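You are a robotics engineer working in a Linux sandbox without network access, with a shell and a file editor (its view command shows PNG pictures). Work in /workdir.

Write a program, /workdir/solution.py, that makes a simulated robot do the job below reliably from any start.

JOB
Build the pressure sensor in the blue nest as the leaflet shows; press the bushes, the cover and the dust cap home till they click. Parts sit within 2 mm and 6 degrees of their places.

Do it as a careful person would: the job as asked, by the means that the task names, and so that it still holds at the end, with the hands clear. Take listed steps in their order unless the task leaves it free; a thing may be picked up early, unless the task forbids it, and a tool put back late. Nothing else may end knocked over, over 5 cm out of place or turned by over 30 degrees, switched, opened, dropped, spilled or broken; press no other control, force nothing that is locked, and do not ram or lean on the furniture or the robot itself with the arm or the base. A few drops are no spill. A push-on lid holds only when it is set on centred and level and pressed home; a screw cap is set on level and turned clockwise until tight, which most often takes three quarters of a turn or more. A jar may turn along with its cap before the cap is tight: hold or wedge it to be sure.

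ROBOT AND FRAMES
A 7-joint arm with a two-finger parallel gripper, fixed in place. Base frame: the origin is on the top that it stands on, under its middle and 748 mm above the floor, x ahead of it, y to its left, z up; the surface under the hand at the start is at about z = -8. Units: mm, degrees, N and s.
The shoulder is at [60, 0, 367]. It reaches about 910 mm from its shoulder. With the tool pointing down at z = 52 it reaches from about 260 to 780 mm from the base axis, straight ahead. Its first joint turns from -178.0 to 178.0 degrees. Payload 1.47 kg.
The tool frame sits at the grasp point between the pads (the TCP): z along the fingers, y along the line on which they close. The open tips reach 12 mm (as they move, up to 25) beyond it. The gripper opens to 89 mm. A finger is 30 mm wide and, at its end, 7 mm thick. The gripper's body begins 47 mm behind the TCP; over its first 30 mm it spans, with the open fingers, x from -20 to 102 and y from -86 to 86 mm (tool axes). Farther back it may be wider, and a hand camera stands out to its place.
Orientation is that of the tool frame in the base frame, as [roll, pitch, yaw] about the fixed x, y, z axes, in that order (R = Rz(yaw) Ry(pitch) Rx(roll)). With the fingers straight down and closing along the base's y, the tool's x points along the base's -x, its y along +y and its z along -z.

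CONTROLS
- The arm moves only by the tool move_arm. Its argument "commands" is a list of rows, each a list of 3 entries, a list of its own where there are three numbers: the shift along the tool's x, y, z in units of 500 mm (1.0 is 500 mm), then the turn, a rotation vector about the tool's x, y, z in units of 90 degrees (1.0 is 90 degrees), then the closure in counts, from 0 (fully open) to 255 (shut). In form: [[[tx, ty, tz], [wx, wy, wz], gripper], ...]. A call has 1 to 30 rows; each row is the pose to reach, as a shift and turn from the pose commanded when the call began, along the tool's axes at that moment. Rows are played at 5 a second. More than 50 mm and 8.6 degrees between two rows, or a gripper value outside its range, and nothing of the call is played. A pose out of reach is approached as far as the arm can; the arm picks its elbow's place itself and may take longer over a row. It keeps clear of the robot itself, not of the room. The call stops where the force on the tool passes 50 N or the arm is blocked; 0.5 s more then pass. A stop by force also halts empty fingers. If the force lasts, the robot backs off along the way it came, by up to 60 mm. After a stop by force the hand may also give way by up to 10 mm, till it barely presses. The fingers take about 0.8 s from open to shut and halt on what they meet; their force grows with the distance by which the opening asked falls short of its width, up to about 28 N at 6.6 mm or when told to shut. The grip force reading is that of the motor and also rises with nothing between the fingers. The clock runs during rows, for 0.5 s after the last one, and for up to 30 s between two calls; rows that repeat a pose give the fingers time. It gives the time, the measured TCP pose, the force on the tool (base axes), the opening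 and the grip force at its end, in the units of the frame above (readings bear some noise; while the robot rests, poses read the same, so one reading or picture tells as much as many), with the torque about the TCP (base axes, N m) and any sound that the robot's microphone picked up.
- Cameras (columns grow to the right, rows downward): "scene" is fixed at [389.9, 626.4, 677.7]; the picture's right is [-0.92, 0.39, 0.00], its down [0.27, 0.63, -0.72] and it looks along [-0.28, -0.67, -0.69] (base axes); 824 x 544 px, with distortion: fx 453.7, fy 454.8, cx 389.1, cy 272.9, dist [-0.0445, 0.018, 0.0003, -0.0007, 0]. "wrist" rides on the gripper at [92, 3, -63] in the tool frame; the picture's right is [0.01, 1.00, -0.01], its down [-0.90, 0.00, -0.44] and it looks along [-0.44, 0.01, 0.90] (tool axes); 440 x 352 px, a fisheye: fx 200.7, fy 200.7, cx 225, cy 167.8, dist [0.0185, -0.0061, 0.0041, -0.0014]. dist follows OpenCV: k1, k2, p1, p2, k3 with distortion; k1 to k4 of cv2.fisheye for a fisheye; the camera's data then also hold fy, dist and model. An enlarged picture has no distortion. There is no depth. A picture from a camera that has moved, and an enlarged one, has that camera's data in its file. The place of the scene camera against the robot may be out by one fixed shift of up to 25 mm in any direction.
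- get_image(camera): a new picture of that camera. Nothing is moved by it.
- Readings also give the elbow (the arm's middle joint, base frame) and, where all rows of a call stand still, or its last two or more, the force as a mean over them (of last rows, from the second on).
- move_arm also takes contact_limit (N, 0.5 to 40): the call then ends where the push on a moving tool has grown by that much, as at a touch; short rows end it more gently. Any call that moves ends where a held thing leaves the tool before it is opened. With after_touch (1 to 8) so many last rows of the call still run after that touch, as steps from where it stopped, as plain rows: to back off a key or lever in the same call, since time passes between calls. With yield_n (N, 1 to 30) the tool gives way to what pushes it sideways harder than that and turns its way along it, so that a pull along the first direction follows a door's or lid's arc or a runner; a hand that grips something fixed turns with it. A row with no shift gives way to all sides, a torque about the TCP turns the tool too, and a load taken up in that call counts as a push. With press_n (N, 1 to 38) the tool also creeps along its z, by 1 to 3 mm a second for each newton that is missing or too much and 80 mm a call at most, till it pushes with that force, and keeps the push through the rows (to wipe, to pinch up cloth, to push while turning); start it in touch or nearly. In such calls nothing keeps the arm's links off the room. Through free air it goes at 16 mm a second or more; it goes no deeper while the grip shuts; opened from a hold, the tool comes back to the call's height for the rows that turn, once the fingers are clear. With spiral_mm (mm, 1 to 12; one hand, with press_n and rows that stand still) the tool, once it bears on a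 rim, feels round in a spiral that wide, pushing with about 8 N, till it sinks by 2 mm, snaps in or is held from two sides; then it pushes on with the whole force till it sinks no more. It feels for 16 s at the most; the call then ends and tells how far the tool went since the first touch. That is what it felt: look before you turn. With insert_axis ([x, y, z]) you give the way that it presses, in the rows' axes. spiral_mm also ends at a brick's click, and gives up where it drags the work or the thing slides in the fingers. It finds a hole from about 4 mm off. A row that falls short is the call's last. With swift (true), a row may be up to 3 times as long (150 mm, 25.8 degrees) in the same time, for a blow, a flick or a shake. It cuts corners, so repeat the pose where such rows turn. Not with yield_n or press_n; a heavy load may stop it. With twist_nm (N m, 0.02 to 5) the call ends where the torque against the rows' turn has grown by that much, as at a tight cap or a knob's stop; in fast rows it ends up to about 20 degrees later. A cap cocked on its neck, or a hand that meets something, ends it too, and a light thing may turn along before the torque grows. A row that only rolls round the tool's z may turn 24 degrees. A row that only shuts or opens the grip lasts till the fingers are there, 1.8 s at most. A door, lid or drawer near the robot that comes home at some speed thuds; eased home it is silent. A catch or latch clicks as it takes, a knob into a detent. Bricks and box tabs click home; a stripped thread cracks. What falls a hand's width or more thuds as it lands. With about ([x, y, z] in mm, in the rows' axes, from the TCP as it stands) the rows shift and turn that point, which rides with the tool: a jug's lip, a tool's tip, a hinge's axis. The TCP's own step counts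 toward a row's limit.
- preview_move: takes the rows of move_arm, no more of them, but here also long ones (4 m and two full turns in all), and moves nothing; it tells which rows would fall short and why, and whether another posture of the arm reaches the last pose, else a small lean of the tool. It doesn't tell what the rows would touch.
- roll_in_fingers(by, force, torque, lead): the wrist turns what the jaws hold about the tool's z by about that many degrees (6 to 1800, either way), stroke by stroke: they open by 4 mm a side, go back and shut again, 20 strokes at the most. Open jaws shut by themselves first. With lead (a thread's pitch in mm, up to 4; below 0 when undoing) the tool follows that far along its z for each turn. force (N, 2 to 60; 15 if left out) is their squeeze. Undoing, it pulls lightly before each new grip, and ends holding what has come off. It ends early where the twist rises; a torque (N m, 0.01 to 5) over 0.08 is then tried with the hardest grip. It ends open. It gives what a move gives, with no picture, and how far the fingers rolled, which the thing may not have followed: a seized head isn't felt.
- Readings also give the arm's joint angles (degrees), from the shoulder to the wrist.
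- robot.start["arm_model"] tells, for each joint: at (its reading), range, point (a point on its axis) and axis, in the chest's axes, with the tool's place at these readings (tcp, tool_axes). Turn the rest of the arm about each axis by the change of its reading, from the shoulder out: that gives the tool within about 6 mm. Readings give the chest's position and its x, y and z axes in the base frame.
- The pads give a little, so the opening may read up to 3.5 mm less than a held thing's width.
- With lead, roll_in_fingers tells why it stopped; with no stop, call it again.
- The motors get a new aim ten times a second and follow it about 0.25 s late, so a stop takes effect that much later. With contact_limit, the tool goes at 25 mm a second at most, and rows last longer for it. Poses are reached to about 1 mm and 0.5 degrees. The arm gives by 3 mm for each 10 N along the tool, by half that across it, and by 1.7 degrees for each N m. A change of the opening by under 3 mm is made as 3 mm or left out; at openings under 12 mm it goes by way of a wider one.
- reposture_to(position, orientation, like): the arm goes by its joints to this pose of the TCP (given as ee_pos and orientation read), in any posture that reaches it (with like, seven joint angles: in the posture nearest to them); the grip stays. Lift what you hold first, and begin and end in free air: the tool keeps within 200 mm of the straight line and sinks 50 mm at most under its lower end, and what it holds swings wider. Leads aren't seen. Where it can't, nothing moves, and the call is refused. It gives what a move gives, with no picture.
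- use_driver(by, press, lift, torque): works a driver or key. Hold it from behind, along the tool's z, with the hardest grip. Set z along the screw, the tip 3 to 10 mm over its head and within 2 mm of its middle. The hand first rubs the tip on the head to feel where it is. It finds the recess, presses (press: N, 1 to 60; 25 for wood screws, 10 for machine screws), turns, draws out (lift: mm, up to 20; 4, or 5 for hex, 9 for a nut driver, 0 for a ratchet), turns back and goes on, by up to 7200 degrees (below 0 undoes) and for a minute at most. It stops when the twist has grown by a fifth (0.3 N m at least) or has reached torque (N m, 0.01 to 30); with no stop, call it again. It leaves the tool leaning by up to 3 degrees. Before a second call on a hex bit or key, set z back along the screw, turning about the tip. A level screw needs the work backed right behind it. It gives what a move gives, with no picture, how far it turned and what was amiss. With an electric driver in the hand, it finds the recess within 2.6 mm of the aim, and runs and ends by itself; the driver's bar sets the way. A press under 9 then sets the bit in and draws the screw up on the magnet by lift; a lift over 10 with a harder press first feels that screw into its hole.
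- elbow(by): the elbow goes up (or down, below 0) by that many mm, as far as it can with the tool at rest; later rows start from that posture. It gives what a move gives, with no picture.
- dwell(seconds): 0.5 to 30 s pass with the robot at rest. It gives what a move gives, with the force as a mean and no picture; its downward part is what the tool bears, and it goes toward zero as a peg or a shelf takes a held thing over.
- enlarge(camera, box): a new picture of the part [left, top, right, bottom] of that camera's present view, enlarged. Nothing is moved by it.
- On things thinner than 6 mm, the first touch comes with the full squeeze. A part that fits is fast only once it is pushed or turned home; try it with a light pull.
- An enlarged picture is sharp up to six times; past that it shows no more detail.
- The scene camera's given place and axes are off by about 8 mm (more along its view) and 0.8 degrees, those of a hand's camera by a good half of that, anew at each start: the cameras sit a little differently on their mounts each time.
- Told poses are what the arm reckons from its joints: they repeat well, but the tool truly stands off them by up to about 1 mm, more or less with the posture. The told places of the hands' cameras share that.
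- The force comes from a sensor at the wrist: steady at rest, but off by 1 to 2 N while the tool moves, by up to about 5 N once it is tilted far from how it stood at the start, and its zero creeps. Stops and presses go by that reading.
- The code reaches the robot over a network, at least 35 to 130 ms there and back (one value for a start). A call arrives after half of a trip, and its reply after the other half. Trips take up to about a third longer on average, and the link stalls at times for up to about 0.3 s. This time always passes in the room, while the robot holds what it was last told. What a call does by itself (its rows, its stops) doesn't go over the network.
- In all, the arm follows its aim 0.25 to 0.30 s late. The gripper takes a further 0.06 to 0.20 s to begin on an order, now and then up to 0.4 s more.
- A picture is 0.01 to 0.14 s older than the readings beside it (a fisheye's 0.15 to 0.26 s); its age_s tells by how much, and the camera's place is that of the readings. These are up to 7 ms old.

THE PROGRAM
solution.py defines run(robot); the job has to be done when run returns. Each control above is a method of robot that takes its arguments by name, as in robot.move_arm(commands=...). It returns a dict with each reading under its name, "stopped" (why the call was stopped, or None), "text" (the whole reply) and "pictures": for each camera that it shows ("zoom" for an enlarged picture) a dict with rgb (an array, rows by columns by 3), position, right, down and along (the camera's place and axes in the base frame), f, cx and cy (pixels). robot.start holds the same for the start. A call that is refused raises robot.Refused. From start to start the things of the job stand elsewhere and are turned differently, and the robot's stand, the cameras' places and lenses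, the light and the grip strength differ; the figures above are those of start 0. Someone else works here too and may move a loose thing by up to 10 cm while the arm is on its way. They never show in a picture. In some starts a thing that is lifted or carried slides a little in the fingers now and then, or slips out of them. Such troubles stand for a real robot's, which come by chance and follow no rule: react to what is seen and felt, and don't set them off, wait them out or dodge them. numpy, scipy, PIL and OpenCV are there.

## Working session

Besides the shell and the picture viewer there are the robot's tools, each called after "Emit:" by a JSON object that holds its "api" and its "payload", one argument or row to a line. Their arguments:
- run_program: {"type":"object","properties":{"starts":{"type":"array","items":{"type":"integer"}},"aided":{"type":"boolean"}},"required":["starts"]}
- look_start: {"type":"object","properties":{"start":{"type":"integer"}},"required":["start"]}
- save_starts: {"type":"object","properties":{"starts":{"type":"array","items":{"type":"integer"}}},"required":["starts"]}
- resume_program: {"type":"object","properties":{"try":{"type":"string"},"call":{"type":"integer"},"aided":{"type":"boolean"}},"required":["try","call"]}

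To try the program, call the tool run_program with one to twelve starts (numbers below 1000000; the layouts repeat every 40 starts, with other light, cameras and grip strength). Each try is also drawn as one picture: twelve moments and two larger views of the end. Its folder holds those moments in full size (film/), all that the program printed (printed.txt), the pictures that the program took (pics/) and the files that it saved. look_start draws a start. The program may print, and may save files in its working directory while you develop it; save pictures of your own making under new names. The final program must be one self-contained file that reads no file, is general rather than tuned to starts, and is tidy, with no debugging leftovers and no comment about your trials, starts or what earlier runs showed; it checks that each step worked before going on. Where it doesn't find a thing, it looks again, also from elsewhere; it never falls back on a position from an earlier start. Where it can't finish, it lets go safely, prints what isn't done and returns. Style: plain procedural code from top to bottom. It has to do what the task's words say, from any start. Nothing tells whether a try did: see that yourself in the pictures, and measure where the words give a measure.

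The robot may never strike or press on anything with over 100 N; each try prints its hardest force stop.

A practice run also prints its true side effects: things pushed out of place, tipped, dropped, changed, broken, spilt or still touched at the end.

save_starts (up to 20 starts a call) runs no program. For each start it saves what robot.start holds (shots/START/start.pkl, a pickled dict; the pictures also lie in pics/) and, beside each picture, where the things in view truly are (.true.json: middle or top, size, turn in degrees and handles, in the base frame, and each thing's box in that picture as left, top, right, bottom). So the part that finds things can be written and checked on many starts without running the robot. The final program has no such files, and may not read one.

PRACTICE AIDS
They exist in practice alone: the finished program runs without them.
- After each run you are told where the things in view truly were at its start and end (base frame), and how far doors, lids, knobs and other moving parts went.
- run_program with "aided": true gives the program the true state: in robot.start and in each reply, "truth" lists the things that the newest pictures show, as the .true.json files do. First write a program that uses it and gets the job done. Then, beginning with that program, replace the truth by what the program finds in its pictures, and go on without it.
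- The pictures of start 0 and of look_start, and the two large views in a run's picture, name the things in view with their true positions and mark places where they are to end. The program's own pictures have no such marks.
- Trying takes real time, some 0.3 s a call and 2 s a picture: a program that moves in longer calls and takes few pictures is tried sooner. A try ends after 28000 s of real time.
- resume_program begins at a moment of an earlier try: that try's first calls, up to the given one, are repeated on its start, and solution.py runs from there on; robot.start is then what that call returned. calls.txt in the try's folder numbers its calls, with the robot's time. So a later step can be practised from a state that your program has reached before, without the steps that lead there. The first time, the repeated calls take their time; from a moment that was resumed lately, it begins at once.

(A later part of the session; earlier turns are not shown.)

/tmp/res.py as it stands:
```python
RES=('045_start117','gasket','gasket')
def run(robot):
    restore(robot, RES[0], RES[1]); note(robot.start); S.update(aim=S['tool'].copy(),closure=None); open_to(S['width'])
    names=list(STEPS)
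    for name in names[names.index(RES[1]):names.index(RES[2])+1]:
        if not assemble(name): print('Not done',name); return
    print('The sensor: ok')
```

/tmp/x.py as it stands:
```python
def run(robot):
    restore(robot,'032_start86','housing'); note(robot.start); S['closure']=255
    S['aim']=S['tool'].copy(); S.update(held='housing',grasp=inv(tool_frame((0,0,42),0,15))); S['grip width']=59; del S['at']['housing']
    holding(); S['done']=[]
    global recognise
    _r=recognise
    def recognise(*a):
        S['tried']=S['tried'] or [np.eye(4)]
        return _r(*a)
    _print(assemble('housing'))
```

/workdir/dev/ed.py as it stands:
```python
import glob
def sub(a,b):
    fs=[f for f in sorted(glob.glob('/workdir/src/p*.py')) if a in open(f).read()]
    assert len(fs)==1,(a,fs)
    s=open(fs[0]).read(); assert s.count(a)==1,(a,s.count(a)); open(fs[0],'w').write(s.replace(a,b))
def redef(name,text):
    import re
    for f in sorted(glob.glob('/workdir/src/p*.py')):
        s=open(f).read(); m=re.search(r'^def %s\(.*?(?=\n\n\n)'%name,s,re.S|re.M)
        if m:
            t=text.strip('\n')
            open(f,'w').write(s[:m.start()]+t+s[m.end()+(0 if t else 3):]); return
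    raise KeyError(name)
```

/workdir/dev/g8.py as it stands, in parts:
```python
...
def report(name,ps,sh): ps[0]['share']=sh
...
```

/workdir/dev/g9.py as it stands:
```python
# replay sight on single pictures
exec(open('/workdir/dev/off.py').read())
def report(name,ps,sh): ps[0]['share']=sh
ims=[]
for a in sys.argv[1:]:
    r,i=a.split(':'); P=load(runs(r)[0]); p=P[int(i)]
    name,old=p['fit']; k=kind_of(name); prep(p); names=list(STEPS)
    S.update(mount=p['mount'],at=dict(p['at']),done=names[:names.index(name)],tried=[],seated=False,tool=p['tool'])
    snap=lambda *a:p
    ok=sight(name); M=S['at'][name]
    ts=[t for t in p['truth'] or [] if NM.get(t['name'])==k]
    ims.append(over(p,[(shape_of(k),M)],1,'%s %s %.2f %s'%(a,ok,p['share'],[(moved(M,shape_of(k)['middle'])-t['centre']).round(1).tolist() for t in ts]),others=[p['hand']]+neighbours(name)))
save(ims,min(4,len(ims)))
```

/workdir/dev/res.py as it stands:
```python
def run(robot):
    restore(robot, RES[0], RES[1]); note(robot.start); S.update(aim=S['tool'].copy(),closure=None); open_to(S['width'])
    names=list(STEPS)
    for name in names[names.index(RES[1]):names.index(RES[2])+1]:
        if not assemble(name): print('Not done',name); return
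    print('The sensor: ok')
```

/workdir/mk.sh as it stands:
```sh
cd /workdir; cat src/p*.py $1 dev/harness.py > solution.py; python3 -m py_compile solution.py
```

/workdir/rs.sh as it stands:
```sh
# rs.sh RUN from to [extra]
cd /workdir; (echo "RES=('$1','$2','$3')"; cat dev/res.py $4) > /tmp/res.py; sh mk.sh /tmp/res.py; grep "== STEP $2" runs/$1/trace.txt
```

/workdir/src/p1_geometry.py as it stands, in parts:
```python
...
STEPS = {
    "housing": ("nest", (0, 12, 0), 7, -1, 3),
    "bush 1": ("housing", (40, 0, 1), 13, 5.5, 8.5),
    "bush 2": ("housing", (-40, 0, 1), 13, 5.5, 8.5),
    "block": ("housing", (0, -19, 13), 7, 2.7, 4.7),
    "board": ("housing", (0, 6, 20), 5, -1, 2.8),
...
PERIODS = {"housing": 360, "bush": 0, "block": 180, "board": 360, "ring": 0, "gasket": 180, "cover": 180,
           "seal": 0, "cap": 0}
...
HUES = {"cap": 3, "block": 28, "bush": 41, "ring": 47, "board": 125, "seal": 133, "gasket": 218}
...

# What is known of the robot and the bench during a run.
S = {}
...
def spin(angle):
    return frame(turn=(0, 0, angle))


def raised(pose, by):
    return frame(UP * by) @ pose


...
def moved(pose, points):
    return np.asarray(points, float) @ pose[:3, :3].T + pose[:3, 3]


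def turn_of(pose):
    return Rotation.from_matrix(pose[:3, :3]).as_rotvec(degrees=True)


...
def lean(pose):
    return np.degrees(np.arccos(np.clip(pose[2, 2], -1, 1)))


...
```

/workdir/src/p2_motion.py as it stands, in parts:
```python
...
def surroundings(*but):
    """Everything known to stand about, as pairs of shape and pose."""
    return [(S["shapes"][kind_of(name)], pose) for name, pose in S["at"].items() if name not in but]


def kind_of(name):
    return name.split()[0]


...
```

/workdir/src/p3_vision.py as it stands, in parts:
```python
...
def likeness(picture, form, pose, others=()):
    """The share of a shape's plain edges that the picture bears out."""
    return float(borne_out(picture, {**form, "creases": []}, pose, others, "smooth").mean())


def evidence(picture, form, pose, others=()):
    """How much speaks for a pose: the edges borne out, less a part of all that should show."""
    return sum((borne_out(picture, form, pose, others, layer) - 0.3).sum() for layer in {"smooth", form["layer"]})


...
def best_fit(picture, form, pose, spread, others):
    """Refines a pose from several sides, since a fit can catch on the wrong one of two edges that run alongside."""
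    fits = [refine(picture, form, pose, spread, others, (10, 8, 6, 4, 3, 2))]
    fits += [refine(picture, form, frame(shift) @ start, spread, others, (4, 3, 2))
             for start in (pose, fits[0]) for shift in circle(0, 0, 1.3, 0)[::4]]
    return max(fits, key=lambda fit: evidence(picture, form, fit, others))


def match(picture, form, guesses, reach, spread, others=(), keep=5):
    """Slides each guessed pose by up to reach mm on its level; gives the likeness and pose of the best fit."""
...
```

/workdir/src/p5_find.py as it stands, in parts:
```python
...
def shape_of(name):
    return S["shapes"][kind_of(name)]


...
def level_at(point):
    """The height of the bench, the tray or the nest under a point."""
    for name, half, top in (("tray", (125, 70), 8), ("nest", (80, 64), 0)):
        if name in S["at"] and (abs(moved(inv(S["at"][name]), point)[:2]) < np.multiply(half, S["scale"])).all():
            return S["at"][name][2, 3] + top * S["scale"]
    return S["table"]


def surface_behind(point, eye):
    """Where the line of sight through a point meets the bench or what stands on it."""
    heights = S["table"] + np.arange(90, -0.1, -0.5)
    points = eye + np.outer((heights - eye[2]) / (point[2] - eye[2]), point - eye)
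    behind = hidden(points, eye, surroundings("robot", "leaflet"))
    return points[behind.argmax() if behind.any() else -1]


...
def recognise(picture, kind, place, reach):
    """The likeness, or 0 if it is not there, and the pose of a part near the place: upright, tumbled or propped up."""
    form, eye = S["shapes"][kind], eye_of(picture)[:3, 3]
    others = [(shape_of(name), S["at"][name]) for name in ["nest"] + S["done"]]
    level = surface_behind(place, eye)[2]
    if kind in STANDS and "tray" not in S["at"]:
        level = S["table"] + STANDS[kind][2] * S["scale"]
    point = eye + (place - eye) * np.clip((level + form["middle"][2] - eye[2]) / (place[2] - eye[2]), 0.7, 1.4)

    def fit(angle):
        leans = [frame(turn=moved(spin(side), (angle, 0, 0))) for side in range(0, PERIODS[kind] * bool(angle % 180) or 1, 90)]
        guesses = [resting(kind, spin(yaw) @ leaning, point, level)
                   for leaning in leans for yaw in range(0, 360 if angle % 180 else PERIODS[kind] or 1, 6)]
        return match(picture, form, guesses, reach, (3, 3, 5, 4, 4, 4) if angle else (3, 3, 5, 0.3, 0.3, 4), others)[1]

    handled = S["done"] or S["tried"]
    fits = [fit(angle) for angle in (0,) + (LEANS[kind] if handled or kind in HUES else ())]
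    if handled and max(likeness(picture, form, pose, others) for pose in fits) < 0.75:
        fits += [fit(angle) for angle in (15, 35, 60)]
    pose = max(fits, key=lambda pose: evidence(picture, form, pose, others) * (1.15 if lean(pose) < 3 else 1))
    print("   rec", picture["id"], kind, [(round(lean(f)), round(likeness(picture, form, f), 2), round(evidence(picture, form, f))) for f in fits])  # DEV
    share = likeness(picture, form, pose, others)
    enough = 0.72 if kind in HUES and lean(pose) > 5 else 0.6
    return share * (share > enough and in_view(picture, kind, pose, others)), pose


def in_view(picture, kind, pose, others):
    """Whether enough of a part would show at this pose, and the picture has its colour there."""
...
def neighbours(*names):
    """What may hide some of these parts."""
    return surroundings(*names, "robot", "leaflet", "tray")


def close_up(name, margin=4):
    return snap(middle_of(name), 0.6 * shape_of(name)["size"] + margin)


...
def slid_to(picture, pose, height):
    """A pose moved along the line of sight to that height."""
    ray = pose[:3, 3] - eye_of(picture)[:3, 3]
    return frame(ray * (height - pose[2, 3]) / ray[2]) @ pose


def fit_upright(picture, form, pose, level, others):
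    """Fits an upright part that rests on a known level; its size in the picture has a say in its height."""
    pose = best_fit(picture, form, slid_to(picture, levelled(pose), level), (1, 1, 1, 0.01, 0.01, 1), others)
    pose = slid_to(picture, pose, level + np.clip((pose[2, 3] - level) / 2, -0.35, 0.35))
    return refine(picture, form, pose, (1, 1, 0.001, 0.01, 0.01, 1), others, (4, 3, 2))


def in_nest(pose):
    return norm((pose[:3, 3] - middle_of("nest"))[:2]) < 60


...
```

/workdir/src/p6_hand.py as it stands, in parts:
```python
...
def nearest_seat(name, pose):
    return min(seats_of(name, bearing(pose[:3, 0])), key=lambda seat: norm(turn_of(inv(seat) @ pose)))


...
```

View /workdir/view/s.png

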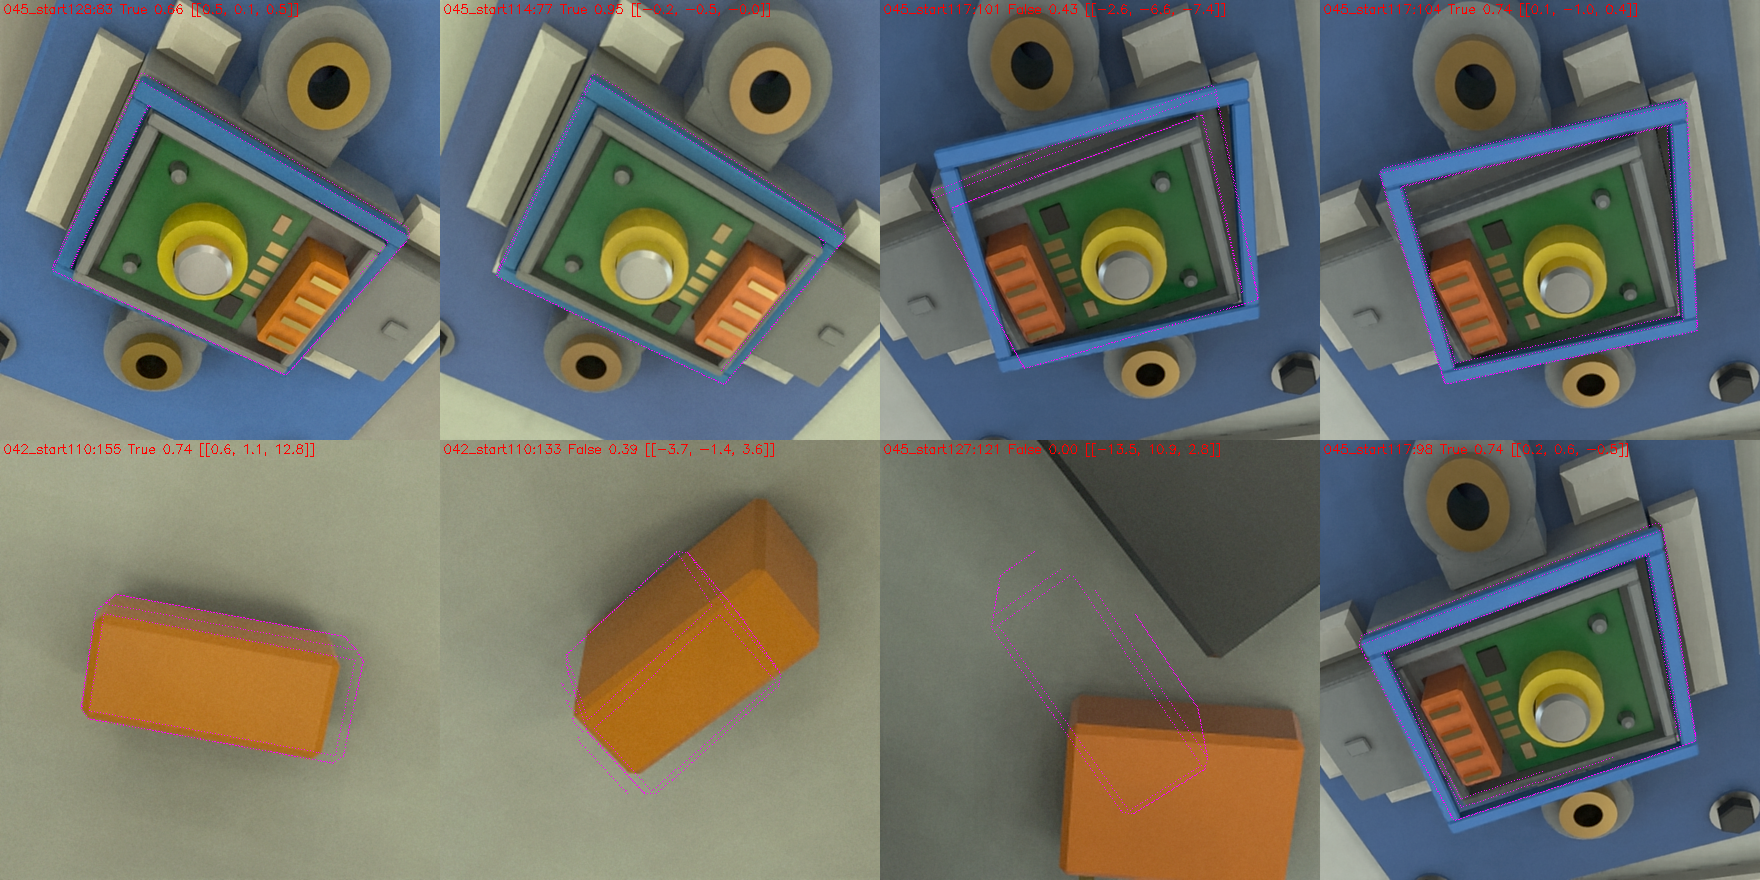

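```bash
cd /workdir && cat > /tmp/e6.py <<'E'
exec(open('/workdir/dev/ed.py').read())
sub('''def surface_behind(point, eye):
    """Where the line of sight through a point meets the bench or what stands on it."""''','''def surface_behind(point, eye, *but):
    """Where the line of sight through a point meets the bench or what stands on it."""''')
sub('''surroundings("robot", "leaflet"))
    return points[''','''surroundings("robot", "leaflet", *but))
    return points[''')
sub('''    level = surface_behind(place, eye)[2]
''','''    level = surface_behind(place, eye, *[name for name in STEPS if kind_of(name) == kind])[2]
''')
E
python3 /tmp/e6.py; python3 dev/g9.py 042_start110:155 042_start110:133; sh rs.sh 045_start117 gasket gasket
```

```text
   rec 155 block [(0, 0.49, 408), (89, 0.56, 325), (180, 1.0, 619)]
   rec 133 block [(0, 0.57, 500), (93, 0.39, 51), (180, 1.0, 644)]
#### == STEP gasket call 322
```

Emit:
{"api": "resume_program", "payload": {
  "try": "runs/045_start117",
  "call": 458,
  "aided": true
}}

```text
start 117: the program ran to its end; ended at 925 s after 125 calls; force stops 0; side effects: none; picture: runs/047_start117/film.png
truly, at the start (base frame, mm): open housing middle [137.0, 773.0, 4.0], turned 14.0 degrees; contact block middle [19.0, 448.0, 1.0], turned -41.0 degrees; circuit board middle [345.0, 394.0, -1.0], turned 141.0 degrees; gel ring middle [172.0, 365.0, 10.0], turned -94.0 degrees; cover gasket middle [236.0, 285.0, 9.0], turned -92.0 degrees; stem seal middle [169.0, 317.0, 9.0], turned 67.0 degrees; stem cover middle [246.0, 760.0, 14.0], turned -108.0 degrees; flanged bush middle [85.0, 499.0, 0.0], turned -8.0 degrees; flanged bush middle [271.0, 455.0, 8.0], turned -175.0 degrees; dust cap middle [-24.0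, 496.0, 0.0], turned 99.0 degrees; kitting board middle [213.0, 364.0, 1.0], turned -94.0 degrees
truly, at the end (base frame, mm): open housing middle [185.0, 575.0, 16.0], turned -85.0 degrees; contact block middle [180.0, 574.0, 25.0], turned -85.0 degrees; circuit board middle [203.0, 576.0, 30.0], turned -85.0 degrees; gel ring middle [203.0, 576.0, 28.0], turned -158.0 degrees; cover gasket middle [197.0, 576.0, 21.0], turned 96.0 degrees; stem seal middle [169.0, 317.0, 9.0], turned 67.0 degrees; stem cover middle [246.0, 760.0, 14.0], turned -108.0 degrees; flanged bush middle [194.0, 614.0, 13.0], turned -13.0 degrees; flanged bush middle [201.0, 538.0, 13.0], turned -143.0 degrees; dust cap middle [-24.0, 496.0, 0.0], turned 99.0 degrees; kitting board middle [213.0, 364.0, 1.0], turned -94.0 degrees; leaflet middle [537.0, 652.0, 125.0], turned -75.0 degrees
LOST gasket 0.0 [202. 584.  53.]
The sensor: ok
real 224 cpu 46
```

```bash
cd /workdir && grep "####" runs/047_start117/trace.txt | cut -c1-150 | head -70
```

```text
#### == STEP gasket call 1
####   see [0] 0.27 lean 0.2 err [  35.4 -298.9  -19.1] tilt 13
####   see [1] 0.32 lean 0.2 err [  35.4 -298.9  -19.1] tilt 13
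####    rec 3 board [(0, 0.11, -141), (132, 0.29, -20), (180, 0.33, -38), (12, 0.13, -134), (34, 0.25, -90), (66, 0.28, -27)]
####    rec 3 seal [(0, 1.0, 116)]
####   see [3] 1.0 lean 0.1 err [-0.8 -0.9 -3.7] tilt 0
####    rec 4 gasket [(0, 0.3, 4), (25, 0.32, 2), (32, 0.4, 29), (64, 0.46, 109)]
####    rec 5 gasket [(0, 0.65, 414), (12, 0.88, 654), (37, 0.64, 378), (60, 0.68, 359)]
####   see [5] 0.87 lean 12.4 err [ 0.3 -1.2 -0.2] tilt 13
####   see [6] 0.85 lean 12.2 err [ 0.3 -1.1 -0.1] tilt 13
####   seat 7 [ 0.66 -0.15 -0.14] 0.24 0.79
#### gasket misfit [ 5.5  7.3 15.4] t 772.0
####   see [8] 0.9 lean 12.7 err [-0.1 -0.8  0.3] tilt 13
####   at grip [-0.1, 0.2, 0.0] 0.56 slant 13
####   grip 61.8 62.0 [ 0.   0.1 -0.6]
####    ! 32 [205.2, 587.8, 73.5] stopped in row 2: the held thing left the tool; the commanded pose is now the measured one None
#### LOST gasket 0.0 [202. 584.  53.]
####   see [9] 0.57 lean 15.6 err [ 3.7  7.1 11.6] tilt 15
#### gasket misfit [17.2 21.1 18.6] t 799.4
####   see [10] 0.65 lean 15.6 err [5.2 7.  6.4] tilt 15
####   at grip [0.0, 0.2, -0.2] 0.37 slant 16
####   grip 3.5 0.0 [-0.3  0.4 -0.4]
####   see [12] 0.54 lean 18.6 err [2.9 5.2 7.2] tilt 15
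#### gasket misfit [15.1 16.6 20.9] t 821.8
####   see [13] 0.62 lean 16.0 err [-1.6  7.7  7. ] tilt 15
####   at grip [0.3, 0.1, 0.3] 0.22 slant 16
####   grip 3.5 0.0 [ 0.   0.1 -0.3]
####   see [15] 0.56 lean 16.5 err [2.9 5.4 7.9] tilt 15
#### gasket misfit [15.4 17.4 19.3] t 842.8
####   see [16] 0.91 lean 15.7 err [ 0.8 -1.3 -0.4] tilt 15
####   at grip [0.0, 0.6, -0.2] 0.16 slant 16
####   grip 3.5 3.6 [-0.1 -0.2 -0.5]
####   held 17 [-1.32 -1.04 -1.15 -0.31  2.82  0.26] 0.92
####   held 18 [ 0.17  0.06 -0.15 -0.11 -0.02  0.  ] 0.96
####   seat 19 [-0.21 -1.09 -0.01] -0.19 0.7
####   down (0, 0) [ -0.02  -0.27 -10.23] [-0.1 -0.2 -0.1] [0.2, 0.6, 1.0]
####   see [20] 0.97 lean 3.4 err [-0.  -0.4  0.1] tilt 3
####   seat 21 [-0.19 -0.36 -0.19] -0.11 0.74
#### gasket misfit [0.3 5.2 3.4] t 881.5
####   seat 22 [-1.04 -0.44 -0.02] -0.42 0.77
####   press 5.88 [-0.1  0.5] [1.3, 1.9, 2.1] False 44.4
####   press 5.88 [-0.2  0.7] [1.6, 1.4, 3.8] False 44.0
####   press 5.58 [-0.2  0.7] [1.5, 0.6, 5.6] False 44.0
####   press 5.48 [-0.3  0.8] [2.0, 1.8, 4.8] False 44.0
####   press 4.88 [-0.3  1. ] [1.5, 1.0, 6.9] False 44.0
####   press 3.88 [-0.5  1. ] [1.4, 1.0, 6.9] False 44.0
####   press 3.58 [-0.4  1.1] [0.7, 0.9, 8.0] False 44.4
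####   press 3.28 [-0.5  0.8] [0.6, 0.2, 9.8] False 44.4
####   press 3.18 [-0.5  0.7] [0.3, -0.3, 10.0] False 44.8
####   press 2.58 [-0.5  0.8] [1.0, 0.6, 10.2] False 44.4
####   press 0.78 [-0.5  0.8] [0.2, -0.8, 10.7] False 44.8
####   press 0.28 [-0.5  0.9] [1.1, 0.5, 10.4] False 44.4
####   press -0.02 [-0.4  0.6] [1.0, 0.0, 11.1] False 44.8
####   press -0.02 [-0.6  1. ] [1.2, -1.9, 13.2] False 43.6
####   press -0.02 [-0.5  1. ] [0.8, -1.3, 14.7] False 43.6
####    ! 118 [197.2, 575.6, 47.7] stopped in row 7: the held thing left the tool; the commanded pose is now the measured one None
####   ease 1.68 [-0.5  1. ] [0.4, 0.4, 0.2] 42.4
####   see [23] 0.93 lean 0.0 err [ 0.5 -0.1 -0. ] tilt 0
####   seat 24 [-0.33 -0.68 -0.05] -0.02 0.79
#### gasket misfit [0.7 0.2 0.1] t 923.0
#### The sensor: ok
```

```bash
cd /workdir && grep -A9 "at grip .* slant 13" runs/047_start117/trace.txt | cut -c1-110; cat > /tmp/e7.py <<'E'
exec(open('/workdir/dev/ed.py').read())
redef('sight','''
def second_thoughts(picture, kind, pose, others):
    """A pose that fits clearly better than this poor fit, if there is one: nearer, farther, or in another attitude."""
    form = S["shapes"][kind]
    depths = [slid_to(picture, pose, pose[2, 3] + rise) for rise in range(-15, 16, 3)]
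    fits = [best_fit(picture, form, match(picture, form, depths, 4, FREE, others)[1], FREE, others)]
    found, tumbled = recognise(picture, kind, moved(pose, form["middle"]), 10)
    best = max(fits + [tumbled] * bool(found), key=lambda fit: evidence(picture, form, fit, others))
    return best if evidence(picture, form, best, others) > 1.15 * evidence(picture, form, pose, others) else pose


def sight(name):
    """Fits a part's pose to a close picture of it.  True if it is there."""
    kind, form, others = kind_of(name), shape_of(name), neighbours(name)
    entry = STEPS[name][2] * in_nest(S["at"][name])
    picture = close_up(name, 6 + 0.3 * entry)
    guesses = [raised(S["at"][name], height) @ spin(turn)
               for height in np.arange(0, entry + 2, 3) for turn in range(0, PERIODS[kind] or 1, 90)]
    pose = best_fit(picture, form, match(picture, form, guesses, 8, FREE, others)[1], FREE, others)
    if likeness(picture, form, pose, others) < (0.8 if kind in HUES else 0.6):
        pose = second_thoughts(picture, kind, pose, others)
    share = likeness(picture, form, pose, others)
    level = min(level_at(pose[:3, 3]), S["table"] + 15 * S["scale"], key=lambda z: abs(z - pose[2, 3]))
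    if S["seated"] and in_nest(pose):
        # Fewer of its edges show once it is home, so that pose needs less evidence.
        seat = nearest_seat(name, pose)
        home = fit_upright(picture, form, seat, seat[2, 3], others)
        if evidence(picture, form, home, others) > 0.75 * evidence(picture, form, pose, others):
            pose = home
    elif lean(pose) < 7 and abs(pose[2, 3] - level) < 5 and not in_nest(pose):
        upright = fit_upright(picture, form, pose, level, others)
        if likeness(picture, form, upright, others) > share - 0.12:
            pose = upright
    if not PERIODS[kind]:
        pose = pose @ spin(-turn_of(inv(S["at"][name]) @ pose)[2])
    there = share > 0.5 and in_view(picture, kind, pose, others)
    if there:
        S["at"][name] = pose
    report(name, [picture], share)  # DEV
    return there
''')
sub('''# What is known of the robot''','''# How freely a fit may shift and turn a part that need not rest on a level.
FREE = (2, 2, 3, 4, 4, 4)

# What is known of the robot''')
E
python3 /tmp/e7.py; (timeout 570 python3 dev/g8.py gasket,seal,ring 047 045 > /tmp/a.txt 2>&1 & timeout 570 python3 dev/g8.py gasket,seal,cap 041 042 > /tmp/b.txt 2>&1; wait); cat /tmp/a.txt /tmp/b.txt
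```

```text
####   at grip [-0.1, 0.2, 0.0] 0.56 slant 13
29 788.2 mov [203.5, 584.6, 46.9] [-173.5, 10.9, 86.4] F[0.0, -0.1, 0.2] w62.0 g27.8 j[74, 58, 0, 76, 4, 59, -
30 789.1 mov [203.5, 584.6, 46.9] [-173.5, 10.9, 86.4] F[0.3, 0.3, 0.2] w62.0 g27.4 j[74, 58, 0, 76, 4, 59, -1
####   grip 61.8 62.0 [ 0.   0.1 -0.6]
31 791.0 mov [203.3, 584.0, 57.3] [-173.5, 11.0, 86.4] F[-0.2, 0.1, -0.1] w61.6 g27.9 j[74, 56, 1, 76, 4, 60, 
32 792.2 mov [205.2, 587.8, 73.5] [-173.2, 10.6, 86.3] F[0.3, -0.2, 0.0] w0.0 g21.1 j[74, 55, 1, 76, 4, 62, -1
####    ! 32 [205.2, 587.8, 73.5] stopped in row 2: the held thing left the tool; the commanded pose is now th
33 793.6 mov [205.1, 587.5, 73.2] [-173.3, 10.7, 86.3] F[0.3, -0.2, 0.1] w0.0 g22.8 j[74, 55, 1, 76, 4, 62, -1
#### LOST gasket 0.0 [202. 584.  53.]
34 795.9 mov [205.3, 587.6, 103.6] [-173.3, 10.7, 86.3] F[0.1, 0.1, -0.2] w0.0 g22.4 j[74, 52, 1, 76, 4, 64, -
045_start128 83 gasket ok 0.66/0.61 err 0.7/7.3 lean 5/1 T4
045_start117 101 gasket no 0.39/0.66 err 10.2/7.4 lean 0/9 T13
047_start117 9 gasket ok 0.87/0.57 err 1.2/14.1 lean 14/15 T15
047_start117 10 gasket ok 0.95/0.65 err 1.1/10.8 lean 15/15 T15
047_start117 12 gasket ok 0.89/0.54 err 1.4/9.3 lean 15/18 T15
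047_start117 13 gasket ok 0.95/0.62 err 1.4/10.6 lean 15/16 T15
047_start117 15 gasket ok 0.93/0.56 err 1.2/10.0 lean 14/16 T15
152
041_start93 86 gasket ok 0.79/0.71 err 1.0/5.1 lean 0/11 T1
042_start102 106 seal ok 1.00/1.00 err 3.0/3.0 lean 0/0 T0
042_start103 83 gasket ok 0.98/0.06 err 0.6/12.7 lean 0/0 T0
042_start103 84 gasket ok 0.96/0.04 err 0.5/12.7 lean 0/0 T0
```

```bash
cd /workdir && echo "GRIPS['gasket']=GRIPS['gasket'][6:]" > /tmp/x.py; sh rs.sh 045_start114 gasket gasket /tmp/x.py
```

```text
#### == STEP gasket call 274
```

Emit:
{"api": "resume_program", "payload": {
  "try": "runs/045_start114",
  "call": 274,
  "aided": true
}}

```text
start 114: the program ran to its end; ended at 1170 s after 478 calls; force stops 3, the hardest at 105 N; side effects: none; picture: runs/048_start114/film.png
truly, at the start (base frame, mm): open housing middle [245.0, -154.0, 11.0], turned -123.0 degrees; contact block middle [310.0, -255.0, 8.0], turned 3.0 degrees; circuit board middle [-2.0, -459.0, 6.0], turned -84.0 degrees; gel ring middle [90.0, -568.0, 17.0], turned -99.0 degrees; cover gasket middle [146.0, -650.0, 16.0], turned 95.0 degrees; stem seal middle [83.0, -616.0, 16.0], turned -91.0 degrees; stem cover middle [206.0, -13.0, 21.0], turned 129.0 degrees; flanged bush middle [296.0, -363.0, 7.0], turned 120.0 degrees; flanged bush middle [263.0, -568.0, 7.0], turned 28.0 degrees; dust cap middle [230.0, -748.0, 7.0], turned -45.0 degrees; kitting board middle [131.0, -572.0, 8.0], turned -99.0 degrees
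truly, at the end (base frame, mm): open housing middle [178.0, -308.0, 23.0], turned -97.0 degrees; contact block middle [172.0, -308.0, 32.0], turned -97.0 degrees; circuit board middle [196.0, -310.0, 37.0], turned -98.0 degrees; cover gasket middle [308.0, -523.0, 1.0], turned 170.0 degrees; stem seal middle [89.0, -593.0, 16.0], turned -89.0 degrees; stem cover middle [206.0, -13.0, 21.0], turned 129.0 degrees; dust cap middle [230.0, -748.0, 7.0], turned -45.0 degrees; leaflet middle [481.0, -469.0, 132.0], turned -106.0 degrees; kitting board middle [136.0, -547.0, 8.0], turned -97.0 degrees
LOST gasket 0.0 [ 144. -638.   22.]
LOST gasket 0.0 [ 144. -634.   23.]
Not done gasket
real 866 cpu 237
```

```bash
cd /workdir && grep "####" runs/048_start114/trace.txt | grep -v "press\|rec " | cut -c1-120 | head -50
```

```text
#### == STEP gasket call 1
####   see [0] 0.98 lean 0.0 err [-0.2  0.3 -0.5] tilt 0
#### gasket misfit [341.9 -12.7  11.8] t 400.4
####   see [1] 0.97 lean 0.0 err [-0.4  0.4 -0.5] tilt 0
####   at grip [-0.1, 0.3, 1.0] -0.14 slant 0
####    ! 12 [144.9, -650.2, 37.6] stopped in row 2: the held thing left the tool; the commanded pose is now the measure
####   grip 62.4 0.0 [ 1.4  0.8 -4.5]
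####   see [3] 1.0 lean 0.1 err [-0.6  0.9 -3.3] tilt 0
####   see [4] 0.99 lean 0.2 err [ 0.4 -0.8 -0.5] tilt 0
####   see [5] 0.99 lean 0.0 err [ 0.2 -0.6 -0.7] tilt 0
#### gasket misfit [345.  -12.9  11.6] t 434.0
####   see [6] 0.98 lean 0.0 err [ 0.1 -0.8 -0.6] tilt 0
####   at grip [0.1, 0.4, 0.8] -0.34 slant 0
####   grip 48.8 22.9 [ 0.3  1.1 -3.1]
####   see [8] 1.0 lean 0.0 err [-0.5  0.5 -3.4] tilt 0
####   see [9] 0.99 lean 0.2 err [ 0.1 -0.5  0.7] tilt 0
####   see [10] 0.99 lean 0.0 err [ 0.2  0.  -0.5] tilt 0
#### gasket misfit [346.4 -12.8  11.4] t 469.9
####   see [11] 0.98 lean 0.0 err [ 0.3  0.1 -0.5] tilt 0
####   at grip [0.1, 0.4, 0.6] 0.32 slant 0
####   grip 48.8 0.0 [-0.2  0.1 -1.2]
####   see [13] 1.0 lean 0.0 err [-0.3  0.7 -4.3] tilt 0
####   see [14] 0.99 lean 8.7 err [ 0.4 -0.3 -0.5] tilt 9
####   see [15] 0.98 lean 8.8 err [ 0.3  0.1 -0.4] tilt 9
#### gasket misfit [331.3 -13.6  14.6] t 506.8
####   see [16] 0.98 lean 8.7 err [0.4 0.1 0. ] tilt 9
####   at grip [0.0, 0.6, 0.8] -0.2 slant 9
####   grip 48.8 48.7 [ 0.3  0.3 -0.1]
####    ! 69 [141.0, -640.3, 44.3] stopped in row 3: the held thing left the tool; the commanded pose is now the measure
#### LOST gasket 0.0 [ 144. -638.   22.]
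####   see [17] 0.98 lean 9.1 err [ 0.2 -0.3 -0.4] tilt 9
#### gasket misfit [326.6 -13.6  13. ] t 530.5
####   see [18] 0.98 lean 9.0 err [-0.1 -0.5 -0.3] tilt 9
####   at grip [0.0, 0.6, 0.8] 0.27 slant 9
####   grip 62.4 62.3 [ 0.   0.2 -0.5]
####    ! 85 [141.6, -636.5, 43.9] stopped in row 4: the held thing left the tool; the commanded pose is now the measure
#### LOST gasket 0.0 [ 144. -634.   23.]
####   see [19] 0.99 lean 0.0 err [ 0.2  0.  -0.6] tilt 0
#### gasket misfit [324.8 -12.8  12.5] t 553.6
####   see [20] 0.98 lean 0.0 err [ 0.2 -0.2 -0.6] tilt 0
####   at grip [-0.3, 0.7, 0.8] -0.5 slant 0
####   grip 48.8 22.9 [-0.3  0.4 -2.2]
####   see [22] 1.0 lean 0.0 err [-0.7  1.3 -4.3] tilt 0
####    REFUSED reposture_to it found no way there; nothing moved [ 138. -236.  243.] [-72. -41.  -0. 166.   0.  55.  -0
####    REFUSED reposture_to it found no way there; nothing moved [ 138. -236.  243.] [-72. -41.  -0. 166.   0.  55.  -0
####    REFUSED reposture_to it found no way there; nothing moved [ 138. -236.  243.] [-72. -41.  -0. 166.   0.  55.  -0
####    REFUSED reposture_to it found no way there; nothing moved [ 138. -236.  243.] [-72. -41.  -0. 166.   0.  55.  -0
####    REFUSED reposture_to it found no way there; nothing moved [ 138. -236.  380.] [-72. -47.  -0. 146.   0.  81.  -0
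####    REFUSED reposture_to it found no way there; nothing moved [ 104. -261.  323.] [-80. -43.   0. 153.   0.  69.  -0
####    REFUSED reposture_to it found no way there; nothing moved [ 104. -261.  323.] [-80. -43.   0. 153.   0.  69.  -0
```

```bash
cd /workdir && grep -n -B7 -A2 "^[0-9].*limit[^':]" runs/048_start114/trace.txt | grep -v "rec \|REFUSED" | cut -c1-210 | head -60; grep "####   see\|misfit\|grip" runs/048_start114/trace.txt | tail -n +34 | cut -c1-100 | head -50
```

```text
292-244 841.7 rep [260.4, -442.7, 71.3] [-179.9, 0.0, 163.0] F[-0.5, 0.3, 1.1] w74.1 g0.0 j[-63, 30, -3, 124, 3, 25, 129]   
293-245 842.6 mov [260.5, -442.5, 71.3] [-179.9, 0.0, 163.1] F[-0.5, 0.3, 1.2] w74.1 g0.0 j[-63, 30, -3, 124, 3, 25, 129]   
294-####   see [75] 0.97 lean 0.0 err [-0.3  0.5 -0.1] tilt 0
295-247 845.6 mov [260.5, -442.5, 71.3] [-179.9, 0.0, 163.1] F[-0.5, 0.4, 1.3] w74.1 g0.1 j[-63, 30, -3, 124, 3, 25, 129]   
296-248 848.8 mov [260.5, -442.1, 24.2] [-179.9, 0.0, 163.1] F[-0.7, 0.5, 1.3] w74.1 g0.1 j[-62, 38, -3, 123, 4, 20, 128] {'contact_limit': 4}  
297-249 850.6 mov [260.7, -442.3, 18.7] [-179.9, 0.0, 163.1] F[-0.6, 0.5, 1.2] w74.1 g0.0 j[-62, 39, -3, 122, 5, 19, 128] {'contact_limit': 3}  
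298-####   at grip [-0.6, 0.5, 1.2] -0.54 slant 0
299:250 852.4 mov [260.9, -446.4, 26.8] [-179.9, 0.5, 163.3] F[-0.5, 0.5, 2.4] w15.2 g0.1 j[-63, 38, -2, 122, 5, 20, 127]  stopped in row 2: the force on the tool passed its limit at 55 N (the readings are from
300-####    ! 250 [260.9, -446.4, 26.8] stopped in row 2: the force on the tool passed its limit at 55 N (the readings are from after the stop); the commanded pose is now the measured one None
301-251 853.2 mov [261.0, -446.2, 26.9] [-179.9, 0.5, 163.3] F[-0.5, 0.8, 2.1] w0.0 g20.9 j[-63, 38, -2, 122, 5, 20, 127]   
--
314-262 868.7 rep [265.9, -425.4, 73.5] [180.0, 0.1, -106.2] F[-0.6, 0.6, 1.3] w60.5 g0.1 j[-63, 28, -1, 127, 1, 24, 41]   
315-263 869.5 mov [266.0, -425.4, 73.7] [180.0, 0.1, -106.1] F[-0.6, 0.7, 1.4] w60.5 g0.0 j[-63, 28, -1, 127, 1, 24, 41]   
316-####   see [79] 0.97 lean 0.0 err [-0.3 -0.1 -0.1] tilt 0
317-265 872.6 mov [265.1, -425.4, 74.1] [180.0, 0.1, -106.1] F[-0.6, 0.6, 1.4] w60.5 g0.1 j[-64, 28, -1, 128, 1, 24, 41]   
318-266 875.9 mov [265.4, -425.3, 26.4] [180.0, 0.1, -106.1] F[-0.5, 0.6, 1.3] w60.5 g0.0 j[-63, 36, -1, 126, 2, 19, 41] {'contact_limit': 4}  
319-267 877.7 mov [265.7, -425.2, 22.1] [180.0, 0.1, -106.1] F[-0.3, 0.6, 1.3] w60.5 g0.0 j[-63, 37, -1, 125, 2, 18, 41] {'contact_limit': 3}  
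320-####   at grip [-0.3, 0.6, 1.3] 0.44 slant 0
321:268 879.2 mov [266.4, -426.3, 25.0] [179.9, 0.1, -106.2] F[-0.4, 0.5, 1.3] w5.6 g0.1 j[-63, 36, -1, 125, 2, 19, 41]  stopped in row 1: the force on the tool passed its limit at 105 N (the readings are from 
322-####    ! 268 [266.4, -426.3, 25.0] stopped in row 1: the force on the tool passed its limit at 105 N (the readings are from after the stop); the commanded pose is now the measured one None
323-269 880.0 mov [266.6, -426.4, 24.9] [-180.0, 0.0, -106.1] F[-0.7, 0.7, 1.3] w0.0 g22.5 j[-63, 36, -1, 125, 2, 18, 41]   
--
339-283 899.6 mov [266.8, -425.5, 71.2] [180.0, -0.1, 163.6] F[-0.6, 0.7, 1.0] w73.5 g0.2 j[-61, 29, -3, 127, 3, 24, 130]   
340-284 902.8 mov [266.6, -425.4, 24.5] [180.0, -0.1, 163.6] F[-0.7, 0.4, 1.2] w73.5 g0.0 j[-62, 36, -1, 125, 2, 18, 131] {'contact_limit': 4}  
341-285 904.6 mov [266.9, -424.4, 18.9] [180.0, -0.1, 163.6] F[-0.6, 0.6, 1.2] w73.5 g0.1 j[-62, 37, -1, 125, 2, 18, 131] {'contact_limit': 3}  
342-####   at grip [-0.6, 0.6, 1.2] -0.33 slant 0
343-286 906.8 mov [267.4, -426.4, 23.9] [-179.9, 0.1, 163.6] F[-0.4, 0.3, 8.7] w29.4 g23.2 j[-62, 36, -1, 125, 2, 18, 131]   
344-287 907.6 mov [267.4, -426.4, 23.9] [-179.9, 0.1, 163.6] F[-0.1, 0.0, 8.6] w29.4 g23.3 j[-62, 36, -1, 125, 2, 18, 131]   
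345-####   grip 62.4 29.4 [-0.5 -1.3 -4.7]
346:288 909.0 mov [267.1, -426.2, 25.9] [-179.8, -0.1, 163.6] F[-0.4, 0.7, 0.9] w68.8 g0.1 j[-62, 36, -2, 125, 2, 18, 131]  stopped in row 1: the force on the tool passed its limit at 50 N (the readings are fro
347-####    ! 288 [267.1, -426.2, 25.9] stopped in row 1: the force on the tool passed its limit at 50 N (the readings are from after the stop); the commanded pose is now the measured one None
348-289 910.6 mov [267.1, -425.0, 71.3] [179.7, 0.2, 163.5] F[-0.6, 0.7, 1.0] w73.5 g0.1 j[-62, 29, -2, 127, 3, 24, 130]   
####   see [20] 0.98 lean 0.0 err [ 0.2 -0.2 -0.6] tilt 0
####   at grip [-0.3, 0.7, 0.8] -0.5 slant 0
####   grip 48.8 22.9 [-0.3  0.4 -2.2]
####   see [22] 1.0 lean 0.0 err [-0.7  1.3 -4.3] tilt 0
####   see [65] 0.98 lean 0.1 err [-0.7 -1.   0.9] tilt 0
####   see [66] 0.98 lean 0.0 err [ 0.1 -0.3 -0.2] tilt 0
#### gasket misfit [147.9 -27.4  80. ] t 781.3
####   see [67] 0.94 lean 0.0 err [-0.1 -0.8  0. ] tilt 0
####   at grip [-0.5, 0.6, 1.2] 0.09 slant 0
####   grip 62.4 29.1 [ 1.4  1.  -4.5]
####   see [69] 0.98 lean 0.3 err [-0.2 -0.4 -0.6] tilt 0
####   see [70] 0.97 lean 0.0 err [-0.3 -0.1 -0.2] tilt 0
#### gasket misfit [153.9 -27.5  80. ] t 808.7
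####   see [71] 0.95 lean 0.0 err [-0.5 -0.1 -0. ] tilt 0
####   at grip [-0.6, 0.5, 1.1] -0.16 slant 0
####   grip 48.8 22.9 [ 0.7 -0.5 -2.1]
####   see [73] 0.99 lean 0.3 err [-0.2  0.  -0.7] tilt 0
####   see [74] 0.98 lean 0.0 err [-0.5  0.1 -0.1] tilt 0
#### gasket misfit [149.8 -27.4  80.1] t 835.0
####   see [75] 0.97 lean 0.0 err [-0.3  0.5 -0.1] tilt 0
####   at grip [-0.6, 0.5, 1.2] -0.54 slant 0
####   grip 62.4 0.0 [-1.4 -3.4 -7.7]
####   see [77] 0.98 lean 0.3 err [ 0.1 -0.8 -0.1] tilt 0
####   see [78] 0.99 lean 0.0 err [-0.  -0.3 -0.1] tilt 0
#### gasket misfit [137.4 -27.3  81. ] t 863.8
####   see [79] 0.97 lean 0.0 err [-0.3 -0.1 -0.1] tilt 0
####   at grip [-0.3, 0.6, 1.3] 0.44 slant 0
####   grip 48.8 0.0 [ 1.  -1.2 -3.2]
####   see [81] 0.99 lean 0.3 err [ 0.2 -0.1 -0.6] tilt 0
####   see [82] 0.98 lean 0.0 err [ 0.2 -0.4 -0.1] tilt 0
#### gasket misfit [138.2 -27.3  80.4] t 889.1
####   see [83] 0.98 lean 0.0 err [ 0.2 -0.  -0.1] tilt 0
####   at grip [-0.6, 0.6, 1.2] -0.33 slant 0
####   grip 62.4 29.4 [-0.5 -1.3 -4.7]
####   see [85] 0.98 lean 0.3 err [-0.1 -0.3 -0.1] tilt 0
####   see [86] 0.98 lean 0.0 err [-0.3 -0.2 -0.1] tilt 0
#### gasket misfit [139.4 -27.4  80.6] t 917.8
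####   see [87] 0.99 lean 0.0 err [-0.1 -0.4 -0.1] tilt 0
####   at grip [-0.4, 0.5, 1.1] 2.85 slant 0
####   grip 48.8 0.0 [ 0.4  0.7 -2.8]
####   see [89] 0.99 lean 0.2 err [-0.3 -0.1  0.3] tilt 0
####   see [90] 0.99 lean 0.0 err [-0.4 -0.2 -0.1] tilt 0
#### gasket misfit [205.9 -27.3  77.6] t 948.6
####   see [91] 0.94 lean 0.0 err [-0.5  0.2 -0.1] tilt 0
####   at grip [-0.5, 0.6, 1.5] -0.19 slant 0
####   grip 48.8 22.9 [ 0.8 -0.3 -2.3]
####   see [93] 0.98 lean 0.4 err [ 0.1 -0.7 -0.7] tilt 0
####   see [94] 0.98 lean 0.0 err [ 0.  -0.6 -0.2] tilt 0
#### gasket misfit [206.5 -27.4  77.6] t 973.3
####   see [95] 0.98 lean 0.0 err [-0.1 -0.3 -0. ] tilt 0
```

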